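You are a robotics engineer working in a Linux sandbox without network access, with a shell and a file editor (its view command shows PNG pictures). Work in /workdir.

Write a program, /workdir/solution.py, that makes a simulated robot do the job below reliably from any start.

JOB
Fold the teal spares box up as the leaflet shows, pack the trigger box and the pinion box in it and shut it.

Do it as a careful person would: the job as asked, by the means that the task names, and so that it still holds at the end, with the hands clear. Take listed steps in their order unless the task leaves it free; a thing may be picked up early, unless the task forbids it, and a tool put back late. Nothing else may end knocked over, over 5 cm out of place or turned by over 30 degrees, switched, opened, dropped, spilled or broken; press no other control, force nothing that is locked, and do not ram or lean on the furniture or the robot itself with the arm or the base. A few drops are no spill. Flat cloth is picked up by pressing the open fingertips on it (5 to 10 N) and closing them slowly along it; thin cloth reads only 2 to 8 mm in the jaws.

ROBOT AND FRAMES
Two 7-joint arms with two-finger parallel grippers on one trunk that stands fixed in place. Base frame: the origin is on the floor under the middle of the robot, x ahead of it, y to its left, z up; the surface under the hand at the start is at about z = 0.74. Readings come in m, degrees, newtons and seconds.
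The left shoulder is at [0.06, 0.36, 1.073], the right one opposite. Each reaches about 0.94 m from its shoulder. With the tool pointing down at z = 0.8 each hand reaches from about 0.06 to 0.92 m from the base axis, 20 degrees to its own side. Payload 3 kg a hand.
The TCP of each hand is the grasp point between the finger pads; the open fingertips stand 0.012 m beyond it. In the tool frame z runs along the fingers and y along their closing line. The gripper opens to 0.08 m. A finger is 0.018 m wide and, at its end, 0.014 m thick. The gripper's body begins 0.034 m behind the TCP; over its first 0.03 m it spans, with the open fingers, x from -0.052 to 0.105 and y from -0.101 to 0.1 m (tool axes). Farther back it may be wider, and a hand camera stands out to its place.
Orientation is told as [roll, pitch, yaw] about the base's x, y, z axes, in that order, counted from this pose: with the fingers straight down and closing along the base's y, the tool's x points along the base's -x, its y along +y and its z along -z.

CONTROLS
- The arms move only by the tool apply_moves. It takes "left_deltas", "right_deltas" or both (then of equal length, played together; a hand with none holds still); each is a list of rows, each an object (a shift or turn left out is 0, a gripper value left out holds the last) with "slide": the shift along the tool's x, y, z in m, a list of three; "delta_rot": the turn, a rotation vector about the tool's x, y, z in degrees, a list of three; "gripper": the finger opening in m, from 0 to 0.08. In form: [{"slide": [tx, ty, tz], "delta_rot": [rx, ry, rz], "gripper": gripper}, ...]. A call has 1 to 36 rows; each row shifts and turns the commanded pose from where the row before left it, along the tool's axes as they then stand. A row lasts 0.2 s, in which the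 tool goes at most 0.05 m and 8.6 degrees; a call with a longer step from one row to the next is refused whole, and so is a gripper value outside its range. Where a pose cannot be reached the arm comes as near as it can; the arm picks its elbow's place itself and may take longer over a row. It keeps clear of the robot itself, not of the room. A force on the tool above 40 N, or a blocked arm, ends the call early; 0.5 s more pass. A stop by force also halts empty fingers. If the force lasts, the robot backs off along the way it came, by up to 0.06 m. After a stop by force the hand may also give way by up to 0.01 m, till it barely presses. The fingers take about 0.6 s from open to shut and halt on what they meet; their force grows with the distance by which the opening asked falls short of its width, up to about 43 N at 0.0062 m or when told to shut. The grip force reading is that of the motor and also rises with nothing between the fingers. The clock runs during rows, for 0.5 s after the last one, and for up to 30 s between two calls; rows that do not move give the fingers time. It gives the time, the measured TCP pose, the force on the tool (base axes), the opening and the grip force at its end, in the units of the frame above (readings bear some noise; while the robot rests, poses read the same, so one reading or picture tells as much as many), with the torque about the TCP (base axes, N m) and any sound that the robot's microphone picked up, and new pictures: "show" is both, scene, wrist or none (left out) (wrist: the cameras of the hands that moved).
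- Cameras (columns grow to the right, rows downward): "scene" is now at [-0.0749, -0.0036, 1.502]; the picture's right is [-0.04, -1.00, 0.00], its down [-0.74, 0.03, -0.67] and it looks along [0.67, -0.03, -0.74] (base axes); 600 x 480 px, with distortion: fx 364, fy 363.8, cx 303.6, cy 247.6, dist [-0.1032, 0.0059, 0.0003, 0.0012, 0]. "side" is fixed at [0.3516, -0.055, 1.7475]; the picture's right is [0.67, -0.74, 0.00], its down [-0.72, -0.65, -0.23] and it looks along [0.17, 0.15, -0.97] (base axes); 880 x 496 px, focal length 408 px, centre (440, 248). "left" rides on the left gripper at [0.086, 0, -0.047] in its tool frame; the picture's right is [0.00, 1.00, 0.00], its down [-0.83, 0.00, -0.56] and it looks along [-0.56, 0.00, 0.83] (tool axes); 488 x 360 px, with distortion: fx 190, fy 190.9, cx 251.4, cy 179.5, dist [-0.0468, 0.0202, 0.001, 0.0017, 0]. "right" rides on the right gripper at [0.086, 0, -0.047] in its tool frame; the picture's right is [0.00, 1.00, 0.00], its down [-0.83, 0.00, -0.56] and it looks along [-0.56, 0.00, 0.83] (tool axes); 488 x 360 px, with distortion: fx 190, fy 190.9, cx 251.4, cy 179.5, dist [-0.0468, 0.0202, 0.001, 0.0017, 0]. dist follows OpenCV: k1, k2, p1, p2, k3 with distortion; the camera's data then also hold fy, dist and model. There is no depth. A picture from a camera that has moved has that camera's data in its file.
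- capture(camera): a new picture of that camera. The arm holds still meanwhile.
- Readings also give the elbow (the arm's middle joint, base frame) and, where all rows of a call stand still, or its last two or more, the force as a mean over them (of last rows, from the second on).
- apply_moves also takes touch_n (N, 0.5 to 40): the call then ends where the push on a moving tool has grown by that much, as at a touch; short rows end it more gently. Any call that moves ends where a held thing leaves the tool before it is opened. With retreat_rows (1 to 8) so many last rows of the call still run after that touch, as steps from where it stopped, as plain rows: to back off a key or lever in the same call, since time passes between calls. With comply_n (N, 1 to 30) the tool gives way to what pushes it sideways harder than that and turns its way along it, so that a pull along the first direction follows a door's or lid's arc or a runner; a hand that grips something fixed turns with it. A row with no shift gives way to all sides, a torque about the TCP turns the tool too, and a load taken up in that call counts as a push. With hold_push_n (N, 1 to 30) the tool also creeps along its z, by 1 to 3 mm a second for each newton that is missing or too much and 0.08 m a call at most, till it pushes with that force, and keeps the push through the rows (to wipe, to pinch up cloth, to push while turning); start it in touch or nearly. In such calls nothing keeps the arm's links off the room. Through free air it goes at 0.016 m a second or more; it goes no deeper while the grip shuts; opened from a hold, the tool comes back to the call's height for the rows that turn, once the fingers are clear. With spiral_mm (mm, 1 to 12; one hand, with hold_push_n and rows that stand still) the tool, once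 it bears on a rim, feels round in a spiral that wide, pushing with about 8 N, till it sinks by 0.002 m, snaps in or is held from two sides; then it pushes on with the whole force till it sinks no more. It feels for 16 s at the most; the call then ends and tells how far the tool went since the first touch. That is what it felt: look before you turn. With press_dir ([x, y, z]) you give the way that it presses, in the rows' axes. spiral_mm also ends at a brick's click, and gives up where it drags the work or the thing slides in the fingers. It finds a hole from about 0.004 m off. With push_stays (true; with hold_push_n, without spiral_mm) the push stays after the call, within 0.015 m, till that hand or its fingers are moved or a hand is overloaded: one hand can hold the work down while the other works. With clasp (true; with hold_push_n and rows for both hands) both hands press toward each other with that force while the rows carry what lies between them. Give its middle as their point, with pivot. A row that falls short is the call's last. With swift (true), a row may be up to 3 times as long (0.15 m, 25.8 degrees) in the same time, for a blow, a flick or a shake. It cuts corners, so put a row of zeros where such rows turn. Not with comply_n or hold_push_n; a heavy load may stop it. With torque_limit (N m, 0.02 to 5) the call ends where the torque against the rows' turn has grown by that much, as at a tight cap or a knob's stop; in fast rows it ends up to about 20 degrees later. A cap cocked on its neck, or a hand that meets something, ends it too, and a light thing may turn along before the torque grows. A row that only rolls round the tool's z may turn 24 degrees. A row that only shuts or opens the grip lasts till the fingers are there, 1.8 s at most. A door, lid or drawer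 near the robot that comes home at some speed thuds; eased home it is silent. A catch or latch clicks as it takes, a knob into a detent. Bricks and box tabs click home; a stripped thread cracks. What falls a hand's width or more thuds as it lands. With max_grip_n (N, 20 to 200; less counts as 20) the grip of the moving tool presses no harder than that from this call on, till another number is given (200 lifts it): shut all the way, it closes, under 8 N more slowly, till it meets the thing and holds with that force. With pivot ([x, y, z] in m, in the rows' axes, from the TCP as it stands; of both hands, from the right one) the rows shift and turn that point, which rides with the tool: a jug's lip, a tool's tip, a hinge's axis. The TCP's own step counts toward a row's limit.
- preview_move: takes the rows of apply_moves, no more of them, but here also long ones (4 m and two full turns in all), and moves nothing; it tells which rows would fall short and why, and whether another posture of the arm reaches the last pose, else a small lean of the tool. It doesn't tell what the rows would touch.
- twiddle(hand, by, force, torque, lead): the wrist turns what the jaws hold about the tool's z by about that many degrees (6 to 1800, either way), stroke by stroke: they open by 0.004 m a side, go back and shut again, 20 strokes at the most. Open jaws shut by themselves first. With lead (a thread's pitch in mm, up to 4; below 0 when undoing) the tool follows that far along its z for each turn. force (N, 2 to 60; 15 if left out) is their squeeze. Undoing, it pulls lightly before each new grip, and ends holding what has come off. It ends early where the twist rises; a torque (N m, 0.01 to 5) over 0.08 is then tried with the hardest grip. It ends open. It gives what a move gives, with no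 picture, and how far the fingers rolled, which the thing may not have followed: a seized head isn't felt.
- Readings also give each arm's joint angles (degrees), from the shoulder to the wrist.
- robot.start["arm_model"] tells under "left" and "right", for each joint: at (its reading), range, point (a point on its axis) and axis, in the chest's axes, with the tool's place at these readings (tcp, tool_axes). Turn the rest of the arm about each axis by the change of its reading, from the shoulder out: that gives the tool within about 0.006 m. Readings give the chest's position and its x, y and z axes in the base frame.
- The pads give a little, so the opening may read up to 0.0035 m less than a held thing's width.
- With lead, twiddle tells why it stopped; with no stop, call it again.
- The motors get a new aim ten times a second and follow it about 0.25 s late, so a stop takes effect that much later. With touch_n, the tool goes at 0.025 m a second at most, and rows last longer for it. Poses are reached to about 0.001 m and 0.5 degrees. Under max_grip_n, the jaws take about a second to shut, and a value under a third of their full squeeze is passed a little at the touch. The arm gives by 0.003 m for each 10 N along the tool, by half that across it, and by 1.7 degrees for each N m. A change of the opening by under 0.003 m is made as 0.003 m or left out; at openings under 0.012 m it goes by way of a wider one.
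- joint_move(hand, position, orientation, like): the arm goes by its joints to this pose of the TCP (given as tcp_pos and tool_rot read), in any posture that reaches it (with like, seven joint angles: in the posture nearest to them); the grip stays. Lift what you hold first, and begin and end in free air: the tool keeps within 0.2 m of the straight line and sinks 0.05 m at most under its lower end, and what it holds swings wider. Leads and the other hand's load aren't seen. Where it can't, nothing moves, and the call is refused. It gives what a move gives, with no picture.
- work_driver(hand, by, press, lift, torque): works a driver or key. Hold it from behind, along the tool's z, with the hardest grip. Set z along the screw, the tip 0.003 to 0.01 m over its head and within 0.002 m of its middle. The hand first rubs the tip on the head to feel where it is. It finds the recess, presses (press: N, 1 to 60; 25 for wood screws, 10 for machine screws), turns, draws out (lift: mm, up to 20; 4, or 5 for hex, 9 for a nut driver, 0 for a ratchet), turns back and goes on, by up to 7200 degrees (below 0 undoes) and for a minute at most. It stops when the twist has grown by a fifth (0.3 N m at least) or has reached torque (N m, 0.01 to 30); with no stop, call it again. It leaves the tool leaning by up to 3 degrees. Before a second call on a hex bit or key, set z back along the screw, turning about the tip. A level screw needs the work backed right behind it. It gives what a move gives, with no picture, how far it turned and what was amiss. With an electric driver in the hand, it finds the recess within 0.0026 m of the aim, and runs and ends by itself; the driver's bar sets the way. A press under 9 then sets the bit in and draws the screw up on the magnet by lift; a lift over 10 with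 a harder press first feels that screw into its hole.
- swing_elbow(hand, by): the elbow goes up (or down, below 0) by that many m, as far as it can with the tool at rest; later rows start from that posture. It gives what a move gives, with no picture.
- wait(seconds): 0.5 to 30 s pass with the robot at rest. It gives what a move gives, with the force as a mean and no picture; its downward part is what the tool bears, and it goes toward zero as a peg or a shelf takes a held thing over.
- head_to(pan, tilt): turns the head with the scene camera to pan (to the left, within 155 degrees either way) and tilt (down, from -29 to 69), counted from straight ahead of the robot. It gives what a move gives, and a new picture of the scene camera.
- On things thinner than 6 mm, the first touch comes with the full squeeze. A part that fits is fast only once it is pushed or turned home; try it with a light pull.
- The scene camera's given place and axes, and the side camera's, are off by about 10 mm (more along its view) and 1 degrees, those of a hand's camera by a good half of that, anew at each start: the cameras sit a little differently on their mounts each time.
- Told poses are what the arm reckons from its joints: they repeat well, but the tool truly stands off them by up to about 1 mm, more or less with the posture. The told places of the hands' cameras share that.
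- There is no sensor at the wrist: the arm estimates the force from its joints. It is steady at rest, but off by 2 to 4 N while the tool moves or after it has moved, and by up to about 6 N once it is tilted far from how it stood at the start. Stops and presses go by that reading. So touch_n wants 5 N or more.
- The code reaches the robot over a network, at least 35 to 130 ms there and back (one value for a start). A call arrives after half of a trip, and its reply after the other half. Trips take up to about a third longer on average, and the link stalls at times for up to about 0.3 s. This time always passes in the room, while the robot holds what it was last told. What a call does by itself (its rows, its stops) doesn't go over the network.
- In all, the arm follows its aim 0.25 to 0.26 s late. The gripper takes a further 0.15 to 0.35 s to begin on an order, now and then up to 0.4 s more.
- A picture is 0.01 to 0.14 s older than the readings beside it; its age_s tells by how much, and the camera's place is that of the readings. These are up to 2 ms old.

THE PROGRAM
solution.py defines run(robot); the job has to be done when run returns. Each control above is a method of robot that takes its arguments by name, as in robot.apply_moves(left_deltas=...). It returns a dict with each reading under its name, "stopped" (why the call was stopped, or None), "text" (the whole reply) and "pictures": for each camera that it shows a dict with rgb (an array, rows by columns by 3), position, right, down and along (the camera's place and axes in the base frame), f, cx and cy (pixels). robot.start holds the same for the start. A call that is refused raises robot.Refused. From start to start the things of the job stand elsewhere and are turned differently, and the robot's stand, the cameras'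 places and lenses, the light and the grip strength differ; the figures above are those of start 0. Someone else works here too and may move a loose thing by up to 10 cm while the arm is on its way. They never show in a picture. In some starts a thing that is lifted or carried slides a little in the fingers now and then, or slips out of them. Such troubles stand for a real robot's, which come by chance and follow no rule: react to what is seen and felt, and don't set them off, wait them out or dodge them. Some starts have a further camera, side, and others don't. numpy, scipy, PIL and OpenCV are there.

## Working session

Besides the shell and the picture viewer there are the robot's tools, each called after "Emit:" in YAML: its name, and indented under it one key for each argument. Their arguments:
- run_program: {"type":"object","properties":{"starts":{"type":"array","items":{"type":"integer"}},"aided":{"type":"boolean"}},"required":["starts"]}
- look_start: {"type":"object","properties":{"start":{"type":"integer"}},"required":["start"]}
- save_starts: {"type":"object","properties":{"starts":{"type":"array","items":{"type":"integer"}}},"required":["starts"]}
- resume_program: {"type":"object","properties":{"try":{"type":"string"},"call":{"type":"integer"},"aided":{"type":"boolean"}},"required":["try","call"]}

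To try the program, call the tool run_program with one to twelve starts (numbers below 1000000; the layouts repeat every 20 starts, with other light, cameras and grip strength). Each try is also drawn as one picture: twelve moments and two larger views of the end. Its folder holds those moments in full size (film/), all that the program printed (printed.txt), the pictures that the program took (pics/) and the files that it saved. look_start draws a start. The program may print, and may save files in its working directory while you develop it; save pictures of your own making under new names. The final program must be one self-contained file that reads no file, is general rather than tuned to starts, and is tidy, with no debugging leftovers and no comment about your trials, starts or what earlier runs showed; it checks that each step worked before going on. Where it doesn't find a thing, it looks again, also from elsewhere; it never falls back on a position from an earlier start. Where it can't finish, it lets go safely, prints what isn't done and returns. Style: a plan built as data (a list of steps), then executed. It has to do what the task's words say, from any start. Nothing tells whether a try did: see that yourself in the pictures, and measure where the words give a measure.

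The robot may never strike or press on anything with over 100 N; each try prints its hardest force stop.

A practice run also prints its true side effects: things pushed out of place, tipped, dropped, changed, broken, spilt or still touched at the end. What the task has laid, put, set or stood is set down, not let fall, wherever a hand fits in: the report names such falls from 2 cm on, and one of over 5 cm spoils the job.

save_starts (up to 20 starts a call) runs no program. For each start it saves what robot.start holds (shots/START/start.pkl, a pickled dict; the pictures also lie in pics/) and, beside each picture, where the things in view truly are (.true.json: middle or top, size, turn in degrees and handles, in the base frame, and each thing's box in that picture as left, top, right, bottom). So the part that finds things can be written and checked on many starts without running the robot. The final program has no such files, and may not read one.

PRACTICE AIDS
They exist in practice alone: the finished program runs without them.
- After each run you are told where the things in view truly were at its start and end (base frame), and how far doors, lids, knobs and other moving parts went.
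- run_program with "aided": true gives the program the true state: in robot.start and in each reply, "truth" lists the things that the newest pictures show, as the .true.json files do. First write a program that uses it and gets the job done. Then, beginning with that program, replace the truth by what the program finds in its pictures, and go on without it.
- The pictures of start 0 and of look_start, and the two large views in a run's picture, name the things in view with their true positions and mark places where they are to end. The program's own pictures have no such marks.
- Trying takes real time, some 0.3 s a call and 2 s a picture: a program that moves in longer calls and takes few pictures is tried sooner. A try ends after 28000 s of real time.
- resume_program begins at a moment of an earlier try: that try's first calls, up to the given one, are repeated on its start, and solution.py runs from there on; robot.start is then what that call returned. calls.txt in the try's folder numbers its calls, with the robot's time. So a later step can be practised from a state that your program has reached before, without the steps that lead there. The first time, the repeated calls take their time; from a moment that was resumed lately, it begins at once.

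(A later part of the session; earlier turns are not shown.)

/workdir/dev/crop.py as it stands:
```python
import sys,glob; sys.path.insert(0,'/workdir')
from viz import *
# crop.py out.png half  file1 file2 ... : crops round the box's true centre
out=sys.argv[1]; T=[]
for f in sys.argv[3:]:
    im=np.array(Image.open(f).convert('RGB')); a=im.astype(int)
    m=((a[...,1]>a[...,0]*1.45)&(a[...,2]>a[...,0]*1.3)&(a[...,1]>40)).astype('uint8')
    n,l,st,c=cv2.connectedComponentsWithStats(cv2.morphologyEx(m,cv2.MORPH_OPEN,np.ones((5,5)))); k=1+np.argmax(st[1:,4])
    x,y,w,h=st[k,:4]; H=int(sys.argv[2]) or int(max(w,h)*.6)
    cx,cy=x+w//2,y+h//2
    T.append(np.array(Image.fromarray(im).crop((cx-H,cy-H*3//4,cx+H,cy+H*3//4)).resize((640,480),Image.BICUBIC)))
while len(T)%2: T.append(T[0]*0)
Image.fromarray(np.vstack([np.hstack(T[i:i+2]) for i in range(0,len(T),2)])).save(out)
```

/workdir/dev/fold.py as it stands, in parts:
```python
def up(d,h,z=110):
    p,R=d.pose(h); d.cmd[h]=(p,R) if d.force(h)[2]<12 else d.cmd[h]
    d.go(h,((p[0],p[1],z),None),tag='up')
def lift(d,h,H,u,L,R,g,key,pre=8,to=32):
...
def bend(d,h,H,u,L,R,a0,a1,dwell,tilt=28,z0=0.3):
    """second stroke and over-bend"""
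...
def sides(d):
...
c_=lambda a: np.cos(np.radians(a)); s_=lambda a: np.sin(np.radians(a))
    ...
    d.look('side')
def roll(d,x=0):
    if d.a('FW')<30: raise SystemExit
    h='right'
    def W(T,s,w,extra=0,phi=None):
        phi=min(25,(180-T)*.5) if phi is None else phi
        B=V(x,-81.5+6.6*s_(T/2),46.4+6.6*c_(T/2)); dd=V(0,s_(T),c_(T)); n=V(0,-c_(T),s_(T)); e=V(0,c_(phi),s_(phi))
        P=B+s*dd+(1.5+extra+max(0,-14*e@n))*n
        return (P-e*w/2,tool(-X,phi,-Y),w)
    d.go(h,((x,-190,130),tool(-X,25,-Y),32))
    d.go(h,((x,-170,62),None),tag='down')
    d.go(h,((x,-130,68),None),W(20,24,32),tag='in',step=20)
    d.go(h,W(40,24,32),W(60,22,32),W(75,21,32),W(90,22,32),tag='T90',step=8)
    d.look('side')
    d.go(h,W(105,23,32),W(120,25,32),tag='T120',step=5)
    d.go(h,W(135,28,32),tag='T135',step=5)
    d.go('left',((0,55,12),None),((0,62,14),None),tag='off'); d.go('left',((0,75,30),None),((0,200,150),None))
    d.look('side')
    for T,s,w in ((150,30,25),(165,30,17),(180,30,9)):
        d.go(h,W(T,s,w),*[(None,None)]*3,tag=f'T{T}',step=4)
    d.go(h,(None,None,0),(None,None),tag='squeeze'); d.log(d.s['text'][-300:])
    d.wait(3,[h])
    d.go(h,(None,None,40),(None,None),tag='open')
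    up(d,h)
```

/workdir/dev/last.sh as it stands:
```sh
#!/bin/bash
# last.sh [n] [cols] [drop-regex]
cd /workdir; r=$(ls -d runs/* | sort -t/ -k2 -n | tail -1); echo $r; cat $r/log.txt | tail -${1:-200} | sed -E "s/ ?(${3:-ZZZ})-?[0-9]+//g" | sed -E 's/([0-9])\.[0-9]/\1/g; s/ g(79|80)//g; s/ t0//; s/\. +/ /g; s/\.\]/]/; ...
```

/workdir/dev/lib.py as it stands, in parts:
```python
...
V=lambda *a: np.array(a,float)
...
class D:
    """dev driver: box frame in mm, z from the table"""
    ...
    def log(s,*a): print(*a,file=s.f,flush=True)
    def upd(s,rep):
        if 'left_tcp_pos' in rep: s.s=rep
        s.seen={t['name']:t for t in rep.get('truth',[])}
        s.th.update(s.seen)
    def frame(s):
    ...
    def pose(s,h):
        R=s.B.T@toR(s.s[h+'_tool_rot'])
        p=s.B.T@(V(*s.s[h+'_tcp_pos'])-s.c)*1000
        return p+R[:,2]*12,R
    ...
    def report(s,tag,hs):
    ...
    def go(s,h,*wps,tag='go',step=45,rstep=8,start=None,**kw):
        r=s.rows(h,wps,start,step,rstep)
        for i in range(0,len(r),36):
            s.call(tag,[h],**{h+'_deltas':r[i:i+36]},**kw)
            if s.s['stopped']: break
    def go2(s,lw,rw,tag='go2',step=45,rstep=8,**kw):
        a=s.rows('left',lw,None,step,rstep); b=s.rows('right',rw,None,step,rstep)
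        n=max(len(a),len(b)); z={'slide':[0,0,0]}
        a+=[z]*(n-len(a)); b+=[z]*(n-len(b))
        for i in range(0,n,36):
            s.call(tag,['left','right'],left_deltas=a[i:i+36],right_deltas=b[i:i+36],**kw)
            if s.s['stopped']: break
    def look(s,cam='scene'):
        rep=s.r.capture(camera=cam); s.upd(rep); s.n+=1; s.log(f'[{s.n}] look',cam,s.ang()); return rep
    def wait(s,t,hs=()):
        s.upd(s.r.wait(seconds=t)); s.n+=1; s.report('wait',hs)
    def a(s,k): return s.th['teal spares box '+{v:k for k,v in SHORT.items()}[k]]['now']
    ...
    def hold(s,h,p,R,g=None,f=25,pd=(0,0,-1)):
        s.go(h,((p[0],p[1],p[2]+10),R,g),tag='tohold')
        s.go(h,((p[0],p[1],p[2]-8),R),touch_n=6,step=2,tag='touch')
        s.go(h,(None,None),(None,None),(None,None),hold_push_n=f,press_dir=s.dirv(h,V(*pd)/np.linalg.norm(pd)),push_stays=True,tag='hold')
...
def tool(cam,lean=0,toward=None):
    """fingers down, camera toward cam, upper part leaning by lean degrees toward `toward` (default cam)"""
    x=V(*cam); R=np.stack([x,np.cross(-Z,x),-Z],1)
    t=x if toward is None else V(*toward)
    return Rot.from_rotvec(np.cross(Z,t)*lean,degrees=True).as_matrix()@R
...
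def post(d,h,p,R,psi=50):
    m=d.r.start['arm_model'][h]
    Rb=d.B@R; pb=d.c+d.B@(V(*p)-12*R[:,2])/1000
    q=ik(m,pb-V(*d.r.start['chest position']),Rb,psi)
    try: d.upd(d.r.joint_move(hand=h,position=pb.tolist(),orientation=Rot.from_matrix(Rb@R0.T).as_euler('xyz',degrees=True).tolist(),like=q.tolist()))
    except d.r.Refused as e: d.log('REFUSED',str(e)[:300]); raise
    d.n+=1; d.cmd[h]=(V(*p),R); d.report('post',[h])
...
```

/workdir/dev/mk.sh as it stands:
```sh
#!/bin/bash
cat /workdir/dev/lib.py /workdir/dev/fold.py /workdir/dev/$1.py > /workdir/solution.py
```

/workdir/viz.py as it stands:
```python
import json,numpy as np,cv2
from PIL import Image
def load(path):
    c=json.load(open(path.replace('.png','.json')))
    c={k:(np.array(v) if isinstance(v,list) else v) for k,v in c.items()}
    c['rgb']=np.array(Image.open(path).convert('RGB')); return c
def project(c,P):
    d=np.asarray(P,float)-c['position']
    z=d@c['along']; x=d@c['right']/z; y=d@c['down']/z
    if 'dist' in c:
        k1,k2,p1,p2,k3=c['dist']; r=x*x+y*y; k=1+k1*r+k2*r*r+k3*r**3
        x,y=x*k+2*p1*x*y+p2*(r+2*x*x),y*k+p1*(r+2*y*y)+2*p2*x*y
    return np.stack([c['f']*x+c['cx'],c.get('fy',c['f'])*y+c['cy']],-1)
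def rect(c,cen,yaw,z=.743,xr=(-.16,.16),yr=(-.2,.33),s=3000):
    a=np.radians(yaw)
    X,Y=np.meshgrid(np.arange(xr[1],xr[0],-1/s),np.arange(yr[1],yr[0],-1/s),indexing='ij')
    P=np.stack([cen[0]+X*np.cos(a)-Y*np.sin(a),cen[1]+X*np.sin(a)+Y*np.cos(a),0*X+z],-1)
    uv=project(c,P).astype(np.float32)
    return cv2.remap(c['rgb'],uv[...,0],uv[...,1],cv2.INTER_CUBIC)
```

Emit:
resume_program:
  try: "026_start14"
  call: 63
  aided: true

```text
start 14: the program ran to its end; ended at 207 s after 27 calls; force stops 0; side effects: spares box is still touched; spares box left back ear is still touched; picture: runs/030_start14/film.png
truly, at the start (base frame, m): teal spares box middle [0.518, 0.091, 0.741], turned 9.0 degrees; trigger box middle [0.633, -0.313, 0.754], turned -109.0 degrees; teal spares box inside top [0.518, 0.093, 0.743], turned 9.0 degrees; pinion box middle [0.617, -0.157, 0.756], turned -104.0 degrees; teal spares box back wall middle [0.502, 0.194, 0.741], turned to -0.0 degrees (shut 90.0, open 0.0); teal spares box left side middle [0.406, 0.073, 0.741], turned to 0.0 degrees (shut 90.0, open 0.0); teal spares box left back ear middle [0.389, 0.175, 0.741], turned to 0.0 degrees (shut 90.0, open 0.0); teal spares box right side middle [0.631, 0.109, 0.741], turned to 0.0 degrees (shut 90.0, open 0.0); teal spares box right back ear middle [0.614, 0.212, 0.741], turned to 0.0 degrees (shut 90.0, open 0.0); teal spares box lid middle [0.486, 0.292, 0.741], turned to 0.0 degrees (shut 90.0, open 0.0); teal spares box front wall middle [0.535, -0.012, 0.741], turned to -0.0 degrees (shut 90.0, open 0.0); teal spares box wall top middle [0.539, -0.037, 0.741], turned to -0.0 degrees (shut 90.0, open 0.0); teal spares box left lid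 wing middle [0.382, 0.278, 0.741], turned to 0.0 degrees (shut 90.0, open 0.0); teal spares box left front ear middle [0.423, -0.033, 0.741], turned to -0.0 degrees (shut 90.0, open 0.0); teal spares box right lid wing middle [0.588, 0.311, 0.741], turned to 0.0 degrees (shut 90.0, open 0.0); teal spares box right front ear middle [0.648, 0.004, 0.741], turned to -0.0 degrees (shut 90.0, open 0.0)
truly, at the end (base frame, m): teal spares box middle [0.517, 0.092, 0.741], turned 9.0 degrees; trigger box middle [0.633, -0.313, 0.754], turned -109.0 degrees; teal spares box inside top [0.517, 0.094, 0.743], turned 9.0 degrees; pinion box middle [0.617, -0.157, 0.756], turned -104.0 degrees; teal spares box back wall middle [0.5, 0.195, 0.741], turned to 0.2 degrees (shut 90.0, open 0.0); teal spares box right back ear middle [0.577, 0.182, 0.77], turned to 88.7 degrees (shut 90.0, open 0.0); teal spares box left back ear middle [0.432, 0.158, 0.77], turned to 87.9 degrees (shut 90.0, open 0.0); teal spares box inner wall middle [0.537, -0.028, 0.803], turned to 10.5 degrees (shut 90.0, open 0.0); teal spares box right side middle [0.614, 0.108, 0.763], turned to 73.9 degrees (shut 90.0, open 0.0); teal spares box left side middle [0.421, 0.076, 0.763], turned to 74.4 degrees (shut 90.0, open 0.0); teal spares box wall top middle [0.536, -0.018, 0.78], turned to 6.6 degrees (shut 90.0, open 0.0); teal spares box lid middle [0.484, 0.293, 0.742], turned to -0.1 degrees (shut 90.0, open 0.0); teal spares box front wall middle [0.533, -0.002, 0.759], turned to 51.2 degrees (shut 90.0, open 0.0); teal spares box left front ear middle [0.461, 0.003, 0.771], turned to 89.9 degrees (shut 90.0, open 0.0); teal spares box right front ear middle [0.6, 0.026, 0.771], turned to 88.3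 degrees (shut 90.0, open 0.0); teal spares box right lid wing middle [0.586, 0.313, 0.742], turned to -0.0 degrees (shut 90.0, open 0.0)
truly, parts that move: teal spares box back wall turns from 90 (shut) to 0 (open) degrees: -0 at the start, -0 to 0.2 on the way, 0.2 at the end; teal spares box left side turns from 90 (shut) to 0 (open) degrees: 0 at the start, 0 to 74.4 on the way, 74.4 at the end; teal spares box left back ear turns from 90 (shut) to 0 (open) degrees: 0 at the start, 0 to 91.1 on the way, 87.9 at the end; teal spares box right side turns from 90 (shut) to 0 (open) degrees: 0 at the start, 0 to 73.9 on the way, 73.9 at the end; teal spares box right back ear turns from 90 (shut) to 0 (open) degrees: 0 at the start, 0 to 88.7 on the way, 88.7 at the end; teal spares box lid turns from 90 (shut) to 0 (open) degrees: 0 at the start, -0.2 to 0 on the way, -0.1 at the end; teal spares box front wall turns from 90 (shut) to 0 (open) degrees: -0 at the start, -0.1 to 92 on the way, 51.2 at the end; teal spares box wall top turns from 90 (shut) to 0 (open) degrees: -0 at the start, -0 to 19.5 on the way, 6.6 at the end
```

```bash
cd /workdir && dev/last.sh 40 170 'LBE|RBE'
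```

```text
runs/030_start14
[1] look scene b[0 0 1] y9 LFE90 RFE88
[2] go2: l (0 35 100) F(-1 0 0) r (0 -190 120) F(0 0 0) b[0 0 1] y9 LS74 RS74 LFE90 RFE88
[3] tohold: l (0 34 13) F(-2 0 1) b[0 0 1] y9 LS74 RS74 LFE90 RFE88
[4] touch: l (0 35 3) F(-2 0 1) b[0 0 1] y9 LS74 RS74 LFE90 RFE88 TOUCH
[5] hold: l (0 35 2) F(-4 4 27) b[0 0 1] y9 LS74 RS74 LFE90 RFE88
[6] go: r (0 -191 6) F(0 0 1) b[0 0 1] y9 LS74 RS74 LFE90 RFE88
[7] touch table: r (0 -191 0) F(0 1 0) b[0 0 1] y9 LS74 RS74 LFE90 RFE88 TOUCH
[8] touch edge: r (0 -188 1) F(-2 0 0) b[0 0 1] y9 LS74 RS74 LFE90 RFE88 TOUCH
[9] lift: r (0 -175 35) F(0 -12 8) b[0 0 1] y9 LS74 RS74 LFE90 RFE88 WT18 IW26
[10] back: r (0 -193 32) F(0 0 -0) b[0 0 1] y9 LS74 RS74 LFE90 RFE88 WT4 IW8
[11] look side b[0 0 1] y9 LS74 RS74 LFE90 RFE88 WT4 IW8
[12] s2 low: r (0 -195 1) F(-2 0 1) b[0 0 1] y9 LS74 RS74 LFE90 RFE88 WT4 IW8
[13] s2a: r (0 -174 26) F(0 -3 0) b[0 0 1] y9 LS74 RS74 LFE90 RFE88 FW5 WT15 IW22
[14] s2b: r (0 -157 44) F(0 -3 0) b[0 0 1] y9 LS74 RS74 LFE90 RFE88 FW17 WT20 IW25
[15] s2c: r (0 -131 63) F(0 -1 0) b[0 0 1] y9 LS74 RS74 LFE90 RFE88 FW46 WT15 IW18
[16] s2d: r (0 -106 47) F(0 -4 3) b[0 0 1] y9 LS74 RS74 LFE90 RFE88 FW72 WT9 IW11
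[17] s2e: r (0 -88 49) F(-5 -3 20) b[0 0 1] y9 LS74 RS74 LFE95 RFE95 FW92 WT8 IW10
[18] wait: r (0 -88 49) F(-4 -2 20) b[0 0 1] y9 LS74 RS74 LFE96 RFE96 FW92 WT8 IW10
[19] back: r (0 -183 130) F(-2 0 -0) b[0 0 1] y9 LS74 RS74 LFE90 RFE88 FW51 WT7 IW10
[20] up: l (0 33 99) F(-2 0 1) b[0 0 1] y9 LS74 RS74 LFE90 RFE88 FW51 WT7 IW10
[21] go: l (0 60 100) F(-2 0 0) b[0 0 1] y9 LS74 RS74 LFE90 RFE88 FW51 WT7 IW10
[22] tohold: l (0 60 13) F(-1 0 1) b[0 0 1] y9 LS74 RS74 LFE90 RFE88 FW51 WT7 IW10
[23] touch: l (0 60 3) F(-1 -1 1) b[0 0 1] y9 LS74 RS74 LFE90 RFE88 FW51 WT7 IW10 TOUCH
[24] hold: l (0 60 2) F(-5 4 28) b[0 0 1] y9 LS74 RS74 LFE90 RFE88 FW51 WT7 IW10
[25] look side b[0 0 1] y9 LS74 RS74 LFE90 RFE88 FW51 WT7 IW10
[26] look side b[0 0 1] y9 LS74 RS74 LFE90 RFE88 FW51 WT7 IW10
[27] look scene b[0 0 1] y9 LS74 RS74 LFE90 RFE88 FW51 WT7 IW10
```

```bash
cd /workdir; sed -n 84,92p runs/030_start14/calls.txt; cat > dev/e9.py <<'E'
def run(robot):
    d=D(robot); d.both=1
    try:
        d.look(); d.frame()
        roll(d)
        d.go2([((0,220,200),None)],[((0,-200,200),None)])
    except SystemExit: pass
    d.look('side'); d.look()
E
python3 - <<'E'
s=open('/workdir/dev/fold.py').read()
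s=s.replace("d.go('left',((0,55,12),None),((0,62,14),None),tag='off'); d.go('left',((0,75,30),None),((0,200,150),None))",
"d.cmd['left']=d.pose('left'); d.go('left',((0,60,20),None),((0,64,62),None),tag='off'); d.go('left',((0,120,75),None),((0,200,150),None))")
open('/workdir/dev/fold.py','w').write(s)
E
dev/mk.sh e9; ls runs/030_start14/pics | tail -4; python3 dev/crop.py pics/c.png 0 runs/030_start14/pics/$(ls runs/030_start14/pics | grep side.png | tail -1) runs/030_start14/pics/$(ls runs/030_start14/pics | grep scene.png | tail -1)
```

```text
84 201.8 s apply_moves
85 202.9 s apply_moves
86 204.9 s apply_moves
87 206.1 s apply_moves
88 206.4 s capture
89 206.6 s capture
90 206.7 s capture
118_side.json
118_side.png
119_scene.json
119_scene.png
```

View /workdir/pics/c.png

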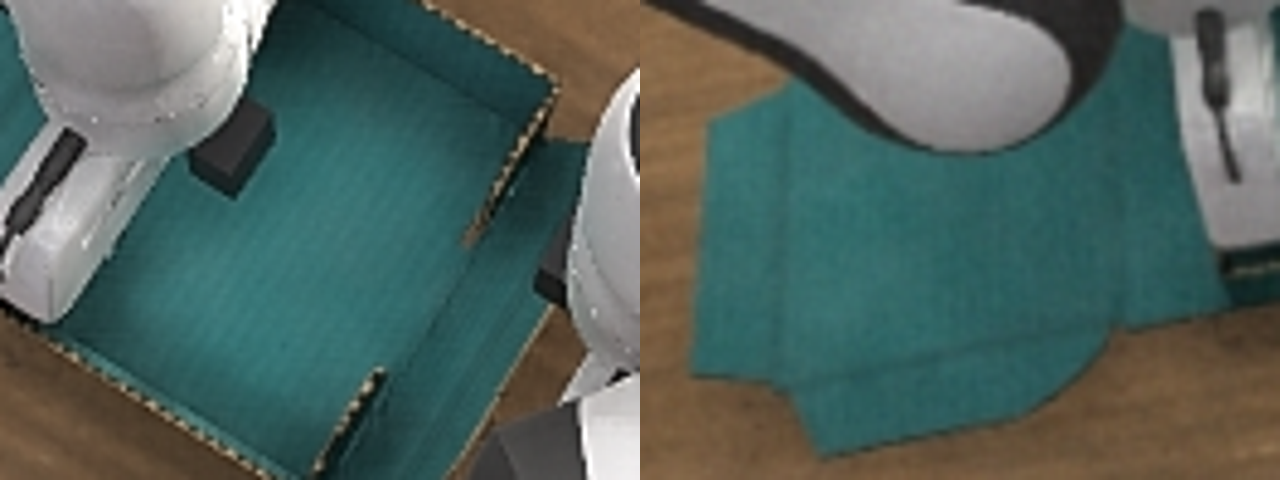

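Emit:
resume_program:
  try: "030_start14"
  call: 88
  aided: true

```text
start 14: the program ran to its end; ended at 216 s after 9 calls; force stops 1, the hardest at 41 N; side effects: spares box is still touched; spares box inner is still touched; picture: runs/031_start14/film.png
truly, at the start (base frame, m): teal spares box middle [0.518, 0.091, 0.741], turned 9.0 degrees; trigger box middle [0.633, -0.313, 0.754], turned -109.0 degrees; teal spares box inside top [0.518, 0.093, 0.743], turned 9.0 degrees; pinion box middle [0.617, -0.157, 0.756], turned -104.0 degrees; teal spares box back wall middle [0.502, 0.194, 0.741], turned to -0.0 degrees (shut 90.0, open 0.0); teal spares box left side middle [0.406, 0.073, 0.741], turned to 0.0 degrees (shut 90.0, open 0.0); teal spares box left back ear middle [0.389, 0.175, 0.741], turned to 0.0 degrees (shut 90.0, open 0.0); teal spares box right side middle [0.631, 0.109, 0.741], turned to 0.0 degrees (shut 90.0, open 0.0); teal spares box right back ear middle [0.614, 0.212, 0.741], turned to 0.0 degrees (shut 90.0, open 0.0); teal spares box lid middle [0.486, 0.292, 0.741], turned to 0.0 degrees (shut 90.0, open 0.0); teal spares box front wall middle [0.535, -0.012, 0.741], turned to -0.0 degrees (shut 90.0, open 0.0); teal spares box wall top middle [0.539, -0.037, 0.741], turned to -0.0 degrees (shut 90.0, open 0.0); teal spares box left lid wing middle [0.382, 0.278, 0.741], turned to 0.0 degrees (shut 90.0, open 0.0); teal spares box left front ear middle [0.423, -0.033, 0.741], turned to -0.0 degrees (shut 90.0, open 0.0); teal spares box right lid wing middle [0.588, 0.311, 0.741], turned to 0.0 degrees (shut 90.0, open 0.0); teal spares box right front ear middle [0.648, 0.004, 0.741], turned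 to -0.0 degrees (shut 90.0, open 0.0)
truly, at the end (base frame, m): teal spares box middle [0.518, 0.092, 0.741], turned 10.0 degrees; trigger box middle [0.633, -0.313, 0.754], turned -109.0 degrees; teal spares box inside top [0.518, 0.094, 0.743], turned 10.0 degrees; pinion box middle [0.617, -0.157, 0.756], turned -104.0 degrees; teal spares box wall top middle [0.531, 0.019, 0.789], turned to 44.3 degrees (shut 90.0, open 0.0); teal spares box inner wall middle [0.527, 0.042, 0.797], turned to 23.9 degrees (shut 90.0, open 0.0); teal spares box front wall middle [0.532, 0.014, 0.764], turned to 95.4 degrees (shut 90.0, open 0.0); teal spares box back wall middle [0.501, 0.195, 0.741], turned to 0.1 degrees (shut 90.0, open 0.0); teal spares box right back ear middle [0.577, 0.182, 0.769], turned to 88.7 degrees (shut 90.0, open 0.0); teal spares box left back ear middle [0.434, 0.159, 0.77], turned to 87.6 degrees (shut 90.0, open 0.0); teal spares box right front ear middle [0.601, 0.04, 0.77], turned to 116.9 degrees (shut 90.0, open 0.0); teal spares box left front ear middle [0.458, 0.016, 0.77], turned to 116.1 degrees (shut 90.0, open 0.0); teal spares box right side middle [0.614, 0.109, 0.763], turned to 75.7 degrees (shut 90.0, open 0.0); teal spares box left side middle [0.423, 0.076, 0.763], turned to 75.6 degrees (shut 90.0, open 0.0); teal spares box lid middle [0.485, 0.293, 0.742], turned to -0.1 degrees (shut 90.0, open 0.0); teal spares box right lid wing middle [0.587, 0.313, 0.742], turned to -0.0 degrees (shut 90.0, open 0.0)
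truly, parts that move: teal spares box back wall turns from 90 (shut) to 0 (open) degrees: -0 at the start, -0 to 0.2 on the way, 0.1 at the end; teal spares box left side turns from 90 (shut) to 0 (open) degrees: 0 at the start, 0 to 75.6 on the way, 75.6 at the end; teal spares box left back ear turns from 90 (shut) to 0 (open) degrees: 0 at the start, 0 to 91.1 on the way, 87.6 at the end; teal spares box right side turns from 90 (shut) to 0 (open) degrees: 0 at the start, 0 to 75.7 on the way, 75.7 at the end; teal spares box right back ear turns from 90 (shut) to 0 (open) degrees: 0 at the start, 0 to 88.7 on the way, 88.7 at the end; teal spares box lid turns from 90 (shut) to 0 (open) degrees: 0 at the start, -0.2 to 0 on the way, -0.1 at the end; teal spares box front wall turns from 90 (shut) to 0 (open) degrees: -0 at the start, -0.1 to 96.3 on the way, 95.4 at the end; teal spares box wall top turns from 90 (shut) to 0 (open) degrees: -0 at the start, -0 to 44.3 on the way, 44.3 at the end
```

```bash
cd /workdir && dev/last.sh 40 210 'LBE|RBE'
```

```text
runs/031_start14
[1] look scene b[0 0 1] y9 LS74 RS74 LFE90 RFE88 FW51 WT7 IW10
[2] go: l (0 59 2) F(-4 4 27) r (0 -189 129) F(-1 0 0) g32 b[0 0 1] y9 LS74 RS74 LFE90 RFE88 FW51 WT7 IW10
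[3] down: l (0 59 2) F(-4 3 27) r (0 -170 61) F(-1 0 1) g32 b[1 0 1] y9 LS74 RS74 LFE90 RFE88 FW51 WT7 IW10
[4] in: l (0 59 2) F(-4 3 27) r (0 -98 72) F(0 -2 2) g32 b[1 0 1] y9 LS74 RS74 LFE91 RFE91 FW90 WT9 IW12
[5] T90: l (0 59 2) F(-3 3 26) r (0 -68 51) F(-3 -1 13) g33 b[1 0 1] y9 LS74 RS74 LFE116 RFE116 FW96 WT39 IW26
[6] look side b[1 0 1] y9 LS74 RS74 LFE116 RFE116 FW96 WT39 IW26
[7] T120: l (1 59 3) F(-2 2 3) r (1 -68 50) F(0 0 8) g33 b[1 0 1] y10 LS76 RS76 LFE116 RFE116 FW95 WT44 IW24 STOP row 4 (right hand): the force on the tool passed its limit at 41 N (the readings are from after 
[8] look side b[1 0 1] y10 LS76 RS76 LFE116 RFE117 FW96 WT44 IW24
[9] look scene b[1 0 1] y10 LS76 RS76 LFE116 RFE117 FW95 WT44 IW24
```

```bash
cd /workdir; cat > dev/e10.py <<'E'
def run(robot):
    d=D(robot)
    try:
        post(d,'left',(60,200,200),tool(-X)); post(d,'right',(-60,-150,200),tool(-X,20))
        d.go2([((160,0,150),tool(-X),80)],[((-60,0,150),tool(-X,20),80)])
        d.hold('right',(-35,0,6),tool(-X,20),f=30,pd=(-.2,0,-1))
        d.frame()
        e,z=lift(d,'left',V(91.5,0,0),X,45.5,tool(-X),80,'RS')
        d.frame()
        bend(d,'left',V(91.5,0,0),X,45.5,tool(-X),9,136,8)
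        for t in (30,60):
            d.go('left',((160,0,80),None))
            bend(d,'left',V(91.5,0,0),X,45.5,tool(-X),65,136,t)
        for i in range(3): d.wait(20)
        d.go('left',((160,0,80),None))
        bend(d,'left',V(91.5,0,0),X,45.5,tool(-X),65,146,8)
        d.wait(20)
    except SystemExit: pass
    d.look()
E
sed -i 's/    d.wait(dwell,\[h\])\n    d.go(h,\*w\[-2/XX/' dev/fold.py
python3 - <<'E'
s=open('/workdir/dev/lib.py').read()
s=s.replace("        s.upd(s.r.wait(seconds=t)); s.n+=1; s.report('wait',hs)","        while t>30: s.r.wait(seconds=30); t-=30; s.n+=1\n        s.upd(s.r.wait(seconds=t)); s.n+=1; s.report('wait',hs)")
open('/workdir/dev/lib.py','w').write(s)
E
dev/mk.sh e10
```

```text
(no output)
```

Emit:
run_program:
  starts: [14]
  aided: true

```text
start 14: the program ran to its end; ended at 247 s after 32 calls; force stops 0; side effects: spares box is still touched; picture: runs/032_start14/film.png
truly, at the start (base frame, m): teal spares box middle [0.518, 0.091, 0.741], turned 9.0 degrees; trigger box middle [0.633, -0.313, 0.754], turned -109.0 degrees; teal spares box inside top [0.518, 0.093, 0.743], turned 9.0 degrees; pinion box middle [0.617, -0.157, 0.756], turned -104.0 degrees; teal spares box back wall middle [0.502, 0.194, 0.741], turned to -0.0 degrees (shut 90.0, open 0.0); teal spares box left side middle [0.406, 0.073, 0.741], turned to 0.0 degrees (shut 90.0, open 0.0); teal spares box left back ear middle [0.389, 0.175, 0.741], turned to 0.0 degrees (shut 90.0, open 0.0); teal spares box right side middle [0.631, 0.109, 0.741], turned to 0.0 degrees (shut 90.0, open 0.0); teal spares box right back ear middle [0.614, 0.212, 0.741], turned to 0.0 degrees (shut 90.0, open 0.0); teal spares box lid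 middle [0.486, 0.292, 0.741], turned to 0.0 degrees (shut 90.0, open 0.0); teal spares box front wall middle [0.535, -0.012, 0.741], turned to -0.0 degrees (shut 90.0, open 0.0); teal spares box wall top middle [0.539, -0.037, 0.741], turned to -0.0 degrees (shut 90.0, open 0.0); teal spares box left lid wing middle [0.382, 0.278, 0.741], turned to 0.0 degrees (shut 90.0, open 0.0); teal spares box left front ear middle [0.423, -0.033, 0.741], turned to -0.0 degrees (shut 90.0, open 0.0); teal spares box right lid wing middle [0.588, 0.311, 0.741], turned to 0.0 degrees (shut 90.0, open 0.0); teal spares box right front ear middle [0.648, 0.004, 0.741], turned to -0.0 degrees (shut 90.0, open 0.0)
truly, at the end (base frame, m): teal spares box middle [0.516, 0.093, 0.741], turned 9.0 degrees; trigger box middle [0.633, -0.313, 0.754], turned -109.0 degrees; teal spares box inside top [0.515, 0.094, 0.743], turned 9.0 degrees; pinion box middle [0.617, -0.157, 0.756], turned -104.0 degrees; teal spares box left side middle [0.403, 0.074, 0.742], turned to 0.2 degrees (shut 90.0, open 0.0); teal spares box right side middle [0.608, 0.108, 0.764], turned to 83.7 degrees (shut 90.0, open 0.0); teal spares box back wall middle [0.498, 0.195, 0.741], turned to 0.1 degrees (shut 90.0, open 0.0); teal spares box front wall middle [0.533, -0.01, 0.742], turned to 0.0 degrees (shut 90.0, open 0.0); teal spares box left back ear middle [0.386, 0.176, 0.742], turned to 0.2 degrees (shut 90.0, open 0.0); teal spares box right back ear middle [0.592, 0.21, 0.764], turned to -0.8 degrees (shut 90.0, open 0.0); teal spares box left front ear middle [0.421, -0.031, 0.742], turned to 0.0 degrees (shut 90.0, open 0.0); teal spares box right front ear middle [0.626, 0.003, 0.764], turned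 to -0.8 degrees (shut 90.0, open 0.0); teal spares box wall top middle [0.537, -0.036, 0.742], turned to -0.0 degrees (shut 90.0, open 0.0); teal spares box inner wall middle [0.541, -0.061, 0.742], turned to -0.0 degrees (shut 90.0, open 0.0); box leaflet middle [0.853, 0.113, 0.873], turned -71.0 degrees; teal spares box lid middle [0.482, 0.293, 0.742], turned to -0.1 degrees (shut 90.0, open 0.0)
truly, parts that move: teal spares box back wall turns from 90 (shut) to 0 (open) degrees: -0 at the start, -0 to 0.1 on the way, 0.1 at the end; teal spares box left side turns from 90 (shut) to 0 (open) degrees: 0 at the start, 0 to 0.2 on the way, 0.2 at the end; teal spares box left back ear turns from 90 (shut) to 0 (open) degrees: 0 at the start, 0 to 0.2 on the way, 0.2 at the end; teal spares box right side turns from 90 (shut) to 0 (open) degrees: 0 at the start, 0 to 140.6 on the way, 83.7 at the end; teal spares box right back ear turns from 90 (shut) to 0 (open) degrees: 0 at the start, -12.8 to 0 on the way, -0.8 at the end; teal spares box lid turns from 90 (shut) to 0 (open) degrees: 0 at the start, -0.1 to 0 on the way, -0.1 at the end; teal spares box front wall turns from 90 (shut) to 0 (open) degrees: -0 at the start, -0 to -0 on the way, 0 at the end; teal spares box wall top turns from 90 (shut) to 0 (open) degrees: -0 at the start, -0 to -0 on the way, -0 at the end
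```

```bash
cd /workdir && dev/last.sh 22 150; grep -E "ear|wait|back" runs/026_start14/log.txt | sed -E 's/box \[[^]]*\] y[0-9.]+ t[0-9.]+//; s/([0-9])\.[0-9]/\1/g' | cut -c1-120
```

```text
runs/032_start14
[10] lift: l (134 1 26) F(9 0 2) b[-2 1 1] y10 RS35
[11] back: l (149 0 24) F(-2 0 1) b[-2 1 1] y10 RS12
[12] bend 136: l (75 0 25) F(0 1 4) b[0 0 1] y10 RS134
[13] wait: l (74 0 25) F(0 1 4) b[0 0 1] y10 RS134
[14] back: l (127 0 85) F(-1 0 0) b[0 0 1] y10 RS79
[15] go: l (159 0 79) F(-2 0 2) b[0 0 1] y10 RS79
[16] bend 136: l (74 0 25) F(1 -1 2) b[0 0 1] y10 RS135 RFE-1 RBE-1
[17] wait: l (74 0 25) F(1 0 2) b[0 0 1] y10 RS135 RFE-1 RBE-1
[18] back: l (127 0 86) F(-2 0 1) b[0 0 1] y10 RS80 RFE-1 RBE-1
[19] go: l (159 0 79) F(-2 0 0) b[0 0 1] y10 RS80 RFE-1 RBE-1
[20] bend 136: l (74 0 24) F(0 0 2) b[0 0 1] y9 RS135 RFE-1 RBE-1
[22] wait: l (74 0 24) F(0 0 2) b[-1 0 1] y9 RS135 RFE-1 RBE-1
[23] back: l (127 0 85) F(-2 0 0) b[-1 0 1] y9 RS80 RFE-1 RBE-1
[24] wait: b[0 0 1] y9 RS80 RFE-1 RBE-1
[25] wait: b[0 0 1] y9 RS80 RFE-1 RBE-1
[26] wait: b[1 1 1] y9 RS80 RFE-1 RBE-1
[27] go: l (159 0 80) F(-1 0 0) b[1 1 1] y9 RS80 RFE-1 RBE-1
[28] bend 146: l (72 0 23) F(4 0 8) b[1 1 1] y9 RS139 RFE-7 RBE-7
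[29] wait: l (71 0 22) F(3 0 7) b[1 1 1] y9 RS141 RFE-13 RBE-13
[30] back: l (127 0 85) F(-1 0 0) b[1 1 1] y9 RS84 RFE-1 RBE-1
[31] wait: b[1 1 1] y9 RS84 RFE-1 RBE-1
[32] look scene b[1 1 1] y9 RS84 RFE-1 RBE-1
[9] ear 1 -1: l (-0 61 3) F(-4 2 19) g80 r (78 -119 12) F(-1 1 0) g0  LS79 RS88 RFE41
[10] ear 1 -1: l (-0 61 3) F(-4 1 19) g80 r (62 -52 23) F(-1 -0 1) g0  LS79 RS76 RFE150
[11] wait: l (-0 61 3) F(-3 1 19) g80 r (62 -52 23) F(-1 -0 1) g0  LS79 RS76 RFE150
[12] back: l (0 61 3) F(-3 2 19) g80 r (58 -101 78) F(-0 0 0) g0  LS79 RS74 RFE88
[13] ear -1 -1: l (0 61 3) F(-4 1 21) g80 r (-79 -119 12) F(-2 0 1) g0  LS89 RS74 LFE39 RFE88
[14] ear -1 -1: l (0 61 3) F(-3 0 19) g80 r (-62 -52 24) F(-0 -0 2) g0  LS76 RS74 LFE153 RFE88
[15] wait: l (0 61 3) F(-3 1 19) g80 r (-62 -52 24) F(-0 -0 2) g0  LS76 RS74 LFE153 RFE88
[16] back: l (0 61 3) F(-2 1 19) g80 r (-58 -100 79) F(-2 -1 0) g0  LS75 RS74 LFE90 RFE88
[22] ear 1 1: l (80 114 13) F(-1 0 -0) g0 r (0 -55 3) F(-5 -3 19) g79  LS75 RS88 LFE90 RFE88 RBE44
[23] ear 1 1: l (63 54 24) F(-2 0 1) g0 r (0 -55 2) F(-5 -3 20) g79  LS75 RS75 LFE90 RFE88 RBE152
[24] wait: l (63 54 24) F(-2 0 0) g0 r (0 -55 2) F(-4 -2 19) g79  LS75 RS75 LFE90 RFE88 RBE151
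[25] back: l (60 99 79) F(-2 0 0) g0 r (0 -55 2) F(-4 -2 19) g79  LS75 RS74 LFE90 RFE88 RBE89
[26] ear -1 1: l (-82 114 13) F(-2 0 2) g0 r (1 -55 2) F(-1 -1 18) g79  LS88 RS74 LFE90 RFE88 LBE42 RBE89
[27] ear -1 1: l (-65 54 25) F(-1 0 0) g0 r (1 -55 2) F(-2 -1 20) g79  LS76 RS74 LFE90 RFE88 LBE154 RBE89
[28] wait: l (-65 54 25) F(-1 0 0) g0 r (1 -55 3) F(-2 -1 20) g79  LS76 RS74 LFE90 RFE88 LBE154 RBE89
[29] back: l (-63 100 79) F(-0 0 0) g0 r (1 -55 3) F(-1 -1 19) g79  LS74 RS74 LFE90 RFE88 LBE91 RBE89
```

```bash
cd /workdir; python3 - <<'E'
s=open('/workdir/dev/fold.py').read()
i=s.index('def roll(d')
new='''def roll(d,x=0):
    if d.a('FW')<30: raise SystemExit
    h='right'
    def W(T,s,w=None,fw=87,phi=None):
        phi=min(25,(180-T)*.5) if phi is None else phi
        B=V(x,-81.5-44.9*c_(fw)+6.6*s_(T/2),46.4+6.6*c_(T/2)); dd=V(0,s_(T),c_(T)); n=V(0,-c_(T),s_(T)); e=V(0,c_(phi),s_(phi))
        P=B+s*dd+(1.5+max(0,-14*e@n))*n
        if w is None: w=max(0,(P-V(x,-83-44.9*c_(fw),46))@e)
        return (P-e*w/2,tool(-X,phi,-Y),w)
    d.go(h,((x,-190,130),tool(-X,25,-Y),32))
    d.go(h,((x,-175,62),None),tag='down')
    d.go(h,((x,-130,72),None),W(22,28,32,80),tag='in',step=20)
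    d.go(h,W(35,24,32),W(45,22,32),tag='T45',step=8)
    d.go(h,W(60,19,30),tag='T60',step=8)
    d.go(h,W(75,17,28),tag='T75',step=8)
    d.go(h,W(90,17),tag='T90',step=8)
    d.go(h,W(105,18),tag='T105',step=5)
    d.go(h,W(120,20),tag='T120',step=5)
    d.go(h,W(135,23),tag='T135',step=5)
    d.cmd['left']=d.pose('left'); d.go('left',((0,60,20),None),((0,64,62),None),tag='off'); d.go('left',((0,120,75),None),((0,200,150),None))
    d.look('side')
    for T,s in ((150,26),(165,29),(180,30)):
        d.go(h,W(T,s),*[(None,None)]*3,tag=f'T{T}',step=4)
    d.go(h,(None,None,0),(None,None),tag='squeeze'); d.log(d.s['text'][-300:])
    d.wait(3,[h])
    d.go(h,(None,None,40),(None,None),tag='open')
    up(d,h)
'''
open('/workdir/dev/fold.py','w').write(s[:i]+new)
E
sed -i 's/; d.both=1//' dev/e9.py; dev/mk.sh e9
```

```text
(no output)
```

Emit:
resume_program:
  try: "030_start14"
  call: 88
  aided: true

```text
start 14: the program ran to its end; ended at 222 s after 13 calls; force stops 1, the hardest at 42 N; side effects: spares box is still touched; spares box inner is still touched; picture: runs/033_start14/film.png
truly, at the start (base frame, m): teal spares box middle [0.518, 0.091, 0.741], turned 9.0 degrees; trigger box middle [0.633, -0.313, 0.754], turned -109.0 degrees; teal spares box inside top [0.518, 0.093, 0.743], turned 9.0 degrees; pinion box middle [0.617, -0.157, 0.756], turned -104.0 degrees; teal spares box back wall middle [0.502, 0.194, 0.741], turned to -0.0 degrees (shut 90.0, open 0.0); teal spares box left side middle [0.406, 0.073, 0.741], turned to 0.0 degrees (shut 90.0, open 0.0); teal spares box left back ear middle [0.389, 0.175, 0.741], turned to 0.0 degrees (shut 90.0, open 0.0); teal spares box right side middle [0.631, 0.109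, 0.741], turned to 0.0 degrees (shut 90.0, open 0.0); teal spares box right back ear middle [0.614, 0.212, 0.741], turned to 0.0 degrees (shut 90.0, open 0.0); teal spares box lid middle [0.486, 0.292, 0.741], turned to 0.0 degrees (shut 90.0, open 0.0); teal spares box front wall middle [0.535, -0.012, 0.741], turned to -0.0 degrees (shut 90.0, open 0.0); teal spares box wall top middle [0.539, -0.037, 0.741], turned to -0.0 degrees (shut 90.0, open 0.0); teal spares box left lid wing middle [0.382, 0.278, 0.741], turned to 0.0 degrees (shut 90.0, open 0.0); teal spares box left front ear middle [0.423, -0.033, 0.741], turned to -0.0 degrees (shut 90.0, open 0.0); teal spares box right lid wing middle [0.588, 0.311, 0.741], turned to 0.0 degrees (shut 90.0, open 0.0); teal spares box right front ear middle [0.648, 0.004, 0.741], turned to -0.0 degrees (shut 90.0, open 0.0)
truly, at the end (base frame, m): teal spares box middle [0.517, 0.099, 0.741], turned 9.0 degrees; trigger box middle [0.633, -0.313, 0.754], turned -109.0 degrees; teal spares box inside top [0.516, 0.101, 0.743], turned 9.0 degrees; pinion box middle [0.617, -0.157, 0.756], turned -104.0 degrees; teal spares box wall top middle [0.529, 0.023, 0.789], turned to 46.4 degrees (shut 90.0, open 0.0); teal spares box inner wall middle [0.526, 0.046, 0.798], turned to 24.1 degrees (shut 90.0, open 0.0); teal spares box front wall middle [0.53, 0.019, 0.764], turned to 91.7 degrees (shut 90.0, open 0.0); teal spares box back wall middle [0.5, 0.202, 0.741], turned to 0.0 degrees (shut 90.0, open 0.0); teal spares box right front ear middle [0.596, 0.04, 0.769], turned to 103.1 degrees (shut 90.0, open 0.0); teal spares box right back ear middle [0.574, 0.189, 0.768], turned to 88.6 degrees (shut 90.0, open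 0.0); teal spares box left back ear middle [0.434, 0.166, 0.768], turned to 87.8 degrees (shut 90.0, open 0.0); teal spares box left front ear middle [0.461, 0.017, 0.769], turned to 102.7 degrees (shut 90.0, open 0.0); teal spares box right side middle [0.611, 0.115, 0.764], turned to 79.2 degrees (shut 90.0, open 0.0); teal spares box left side middle [0.422, 0.084, 0.764], turned to 79.4 degrees (shut 90.0, open 0.0); teal spares box lid middle [0.484, 0.3, 0.742], turned to -0.0 degrees (shut 90.0, open 0.0); teal spares box right lid wing middle [0.586, 0.32, 0.742], turned to 0.0 degrees (shut 90.0, open 0.0)
truly, parts that move: teal spares box back wall turns from 90 (shut) to 0 (open) degrees: -0 at the start, -0 to 0.2 on the way, 0 at the end; teal spares box left side turns from 90 (shut) to 0 (open) degrees: 0 at the start, 0 to 79.4 on the way, 79.4 at the end; teal spares box left back ear turns from 90 (shut) to 0 (open) degrees: 0 at the start, 0 to 87.9 on the way, 87.8 at the end; teal spares box right side turns from 90 (shut) to 0 (open) degrees: 0 at the start, 0 to 79.4 on the way, 79.2 at the end; teal spares box right back ear turns from 90 (shut) to 0 (open) degrees: 0 at the start, 0 to 88.7 on the way, 88.6 at the end; teal spares box lid turns from 90 (shut) to 0 (open) degrees: 0 at the start, -0.2 to 0 on the way, -0 at the end; teal spares box front wall turns from 90 (shut) to 0 (open) degrees: -0 at the start, -0 to 94.7 on the way, 91.7 at the end; teal spares box wall top turns from 90 (shut) to 0 (open) degrees: -0 at the start, -0 to 47.7 on the way, 46.4 at the end
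```

```bash
cd /workdir && dev/last.sh 40 170 'LBE|RBE'
```

```text
runs/033_start14
[1] look scene b[0 0 1] y9 LS74 RS74 LFE90 RFE88 FW51 WT7 IW10
[2] go: r (0 -189 129) F(-1 0 0) g32 b[0 0 1] y9 LS74 RS74 LFE90 RFE88 FW51 WT7 IW10
[3] down: r (0 -175 61) F(0 0 0) g32 b[1 0 1] y9 LS74 RS74 LFE90 RFE88 FW51 WT7 IW10
[4] in: r (0 -102 76) F(0 -1 2) g32 b[1 0 1] y9 LS74 RS74 LFE90 RFE88 FW87 WT9 IW12
[5] T45: r (0 -84 66) F(0 0 4) g32 b[1 0 1] y9 LS74 RS74 LFE100 RFE100 FW93 WT17 IW20
[6] T60: r (0 -78 60) F(-1 0 7) g30 b[1 0 1] y9 LS74 RS74 LFE105 RFE104 FW94 WT22 IW26
[7] T75: r (0 -75 54) F(2 3 10) g28 b[1 0 1] y9 LS75 RS74 LFE104 RFE105 FW94 WT29 IW29
[8] T90: r (0 -71 52) F(0 0 14) g24 b[1 0 1] y9 LS76 RS76 LFE108 RFE108 FW94 WT36 IW29
[9] T105: r (0 -71 51) F(-3 -2 24) g24 b[1 0 1] y9 LS76 RS76 LFE110 RFE110 FW95 WT39 IW29
[10] T120: r (0 -69 48) F(-7 -5 32) g24 b[1 0 1] y9 LS79 RS79 LFE114 RFE114 FW94 WT48 IW29
[11] T135: r (2 -69 49) F(-1 0 6) g34 b[1 7 1] y9 LS79 RS79 LFE113 RFE113 FW94 WT45 IW22 STOP row 2 (right hand): the force on the tool passed its limit at 42 N (the read
[12] look side b[1 7 1] y9 LS79 RS79 LFE110 RFE110 FW94 WT44 IW22
[13] look scene b[1 7 1] y9 LS79 RS79 LFE103 RFE103 FW92 WT46 IW24
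```

```bash
cd /workdir; python3 - <<'E'
s=open('/workdir/dev/fold.py').read()
s=s.replace("tool(-X),9,136,8)","tool(-X),9,158,8)")
open('/workdir/dev/fold.py','w').write(s)
E
cat > dev/e10.py <<'E'
def run(robot):
    d=D(robot)
    try:
        sides(d)
    except SystemExit: pass
    d.look('side'); d.look()
E
dev/mk.sh e10
```

```text
(no output)
```

Emit:
run_program:
  starts: [14]
  aided: true

```text
start 14: the program ran to its end; ended at 83 s after 34 calls; force stops 0; side effects: none; picture: runs/034_start14/film.png
truly, at the start (base frame, m): teal spares box middle [0.518, 0.091, 0.741], turned 9.0 degrees; trigger box middle [0.633, -0.313, 0.754], turned -109.0 degrees; teal spares box inside top [0.518, 0.093, 0.743], turned 9.0 degrees; pinion box middle [0.617, -0.157, 0.756], turned -104.0 degrees; teal spares box back wall middle [0.502, 0.194, 0.741], turned to -0.0 degrees (shut 90.0, open 0.0); teal spares box left side middle [0.406, 0.073, 0.741], turned to 0.0 degrees (shut 90.0, open 0.0); teal spares box left back ear middle [0.389, 0.175, 0.741], turned to 0.0 degrees (shut 90.0, open 0.0); teal spares box right side middle [0.631, 0.109, 0.741], turned to 0.0 degrees (shut 90.0, open 0.0); teal spares box right back ear middle [0.614, 0.212, 0.741], turned to 0.0 degrees (shut 90.0, open 0.0); teal spares box lid middle [0.486, 0.292, 0.741], turned to 0.0 degrees (shut 90.0, open 0.0); teal spares box front wall middle [0.535, -0.012, 0.741], turned to -0.0 degrees (shut 90.0, open 0.0); teal spares box wall top middle [0.539, -0.037, 0.741], turned to -0.0 degrees (shut 90.0, open 0.0); teal spares box left lid wing middle [0.382, 0.278, 0.741], turned to 0.0 degrees (shut 90.0, open 0.0); teal spares box left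 front ear middle [0.423, -0.033, 0.741], turned to -0.0 degrees (shut 90.0, open 0.0); teal spares box right lid wing middle [0.588, 0.311, 0.741], turned to 0.0 degrees (shut 90.0, open 0.0); teal spares box right front ear middle [0.648, 0.004, 0.741], turned to -0.0 degrees (shut 90.0, open 0.0)
truly, at the end (base frame, m): teal spares box middle [0.517, 0.092, 0.741], turned 10.0 degrees; trigger box middle [0.633, -0.313, 0.754], turned -109.0 degrees; teal spares box inside top [0.517, 0.093, 0.743], turned 10.0 degrees; pinion box middle [0.617, -0.157, 0.756], turned -104.0 degrees; teal spares box lid middle [0.484, 0.292, 0.742], turned to -0.1 degrees (shut 90.0, open 0.0); teal spares box left front ear middle [0.432, -0.028, 0.764], turned to -25.6 degrees (shut 90.0, open 0.0); teal spares box inner wall middle [0.543, -0.062, 0.742], turned to -0.0 degrees (shut 90.0, open 0.0); teal spares box lid flap middle [0.468, 0.385, 0.742], turned to 0.0 degrees (shut 90.0, open 0.0); teal spares box wall top middle [0.539, -0.037, 0.742], turned to -0.0 degrees (shut 90.0, open 0.0); teal spares box left lid wing middle [0.38, 0.278, 0.742], turned to 0.0 degrees (shut 90.0, open 0.0); teal spares box right lid wing middle [0.586, 0.312, 0.742], turned to 0.0 degrees (shut 90.0, open 0.0); teal spares box front wall middle [0.535, -0.011, 0.742], turned to 0.0 degrees (shut 90.0, open 0.0); teal spares box back wall middle [0.5, 0.195, 0.742], turned to 0.1 degrees (shut 90.0, open 0.0); teal spares box right back ear middle [0.599, 0.209, 0.764], turned to -18.3 degrees (shut 90.0, open 0.0); teal spares box left back ear middle [0.399, 0.174, 0.764], turned to -25.6 degrees (shut 90.0, open 0.0); teal spares box right front ear middle [0.635, 0.005, 0.764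], turned to -18.3 degrees (shut 90.0, open 0.0)
truly, parts that move: teal spares box back wall turns from 90 (shut) to 0 (open) degrees: -0 at the start, -0 to 0.2 on the way, 0.1 at the end; teal spares box left side turns from 90 (shut) to 0 (open) degrees: 0 at the start, 0 to 151.9 on the way, 89.7 at the end; teal spares box left back ear turns from 90 (shut) to 0 (open) degrees: 0 at the start, -49.6 to 0.1 on the way, -25.6 at the end; teal spares box right side turns from 90 (shut) to 0 (open) degrees: 0 at the start, 0 to 149.7 on the way, 88 at the end; teal spares box right back ear turns from 90 (shut) to 0 (open) degrees: 0 at the start, -40.7 to 0 on the way, -18.3 at the end; teal spares box lid turns from 90 (shut) to 0 (open) degrees: 0 at the start, -0.2 to 0 on the way, -0.1 at the end; teal spares box front wall turns from 90 (shut) to 0 (open) degrees: -0 at the start, -0 to -0 on the way, 0 at the end; teal spares box wall top turns from 90 (shut) to 0 (open) degrees: -0 at the start, -0 to -0 on the way, -0 at the end
```

```bash
cd /workdir && dev/last.sh 40 150 | grep -E "bend|wait|back|look|lift"
```

```text
[10] lift: l (135 1 26) F(10 1 2) b[-2 1 1] y10 RS32
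[11] back: l (150 0 23) F(-3 0 0) b[-2 1 1] y10 RS10
[12] bend 158: l (71 0 20) F(3 3 16) b[0 0 1] y10 RS142 RFE-14 RBE-14
[13] wait: l (69 0 16) F(1 1 11) b[0 0 1] y9 RS150 RFE-41 RBE-41
[14] back: l (128 0 85) F(-1 0 1) b[0 0 1] y9 RS88 RFE-18 RBE-18
[18] look scene b[0 0 1] y9 RBE-18
[26] lift: r (-136 -14 24) F(-17 -2 3) b[2 0 1] y10 LS30 RS88 RFE-18 RBE-18
[27] back: r (-149 -15 23) F(0 0 0) b[2 0 1] y10 LS9 RS88 RFE-18 RBE-18
[28] bend 158: r (-70 -14 19) F(-13 -6 19) b[0 0 1] y10 LS145 RS88 LFE-19 RFE-18 LBE-19 RBE-18
[29] wait: r (-68 -14 15) F(-6 -1 9) b[0 0 1] y10 LS152 RS88 LFE-50 RFE-18 LBE-50 RBE-18
[30] back: r (-127 -15 85) F(0 0 0) b[0 0 1] y10 LS90 RS88 LFE-26 RFE-18 LBE-26 RBE-18
[33] look side b[-1 0 1] y10 LFE-26 RFE-18 LBE-26 RBE-18
[34] look scene b[-1 0 1] y10 LFE-26 RFE-18 LBE-26 RBE-18
```

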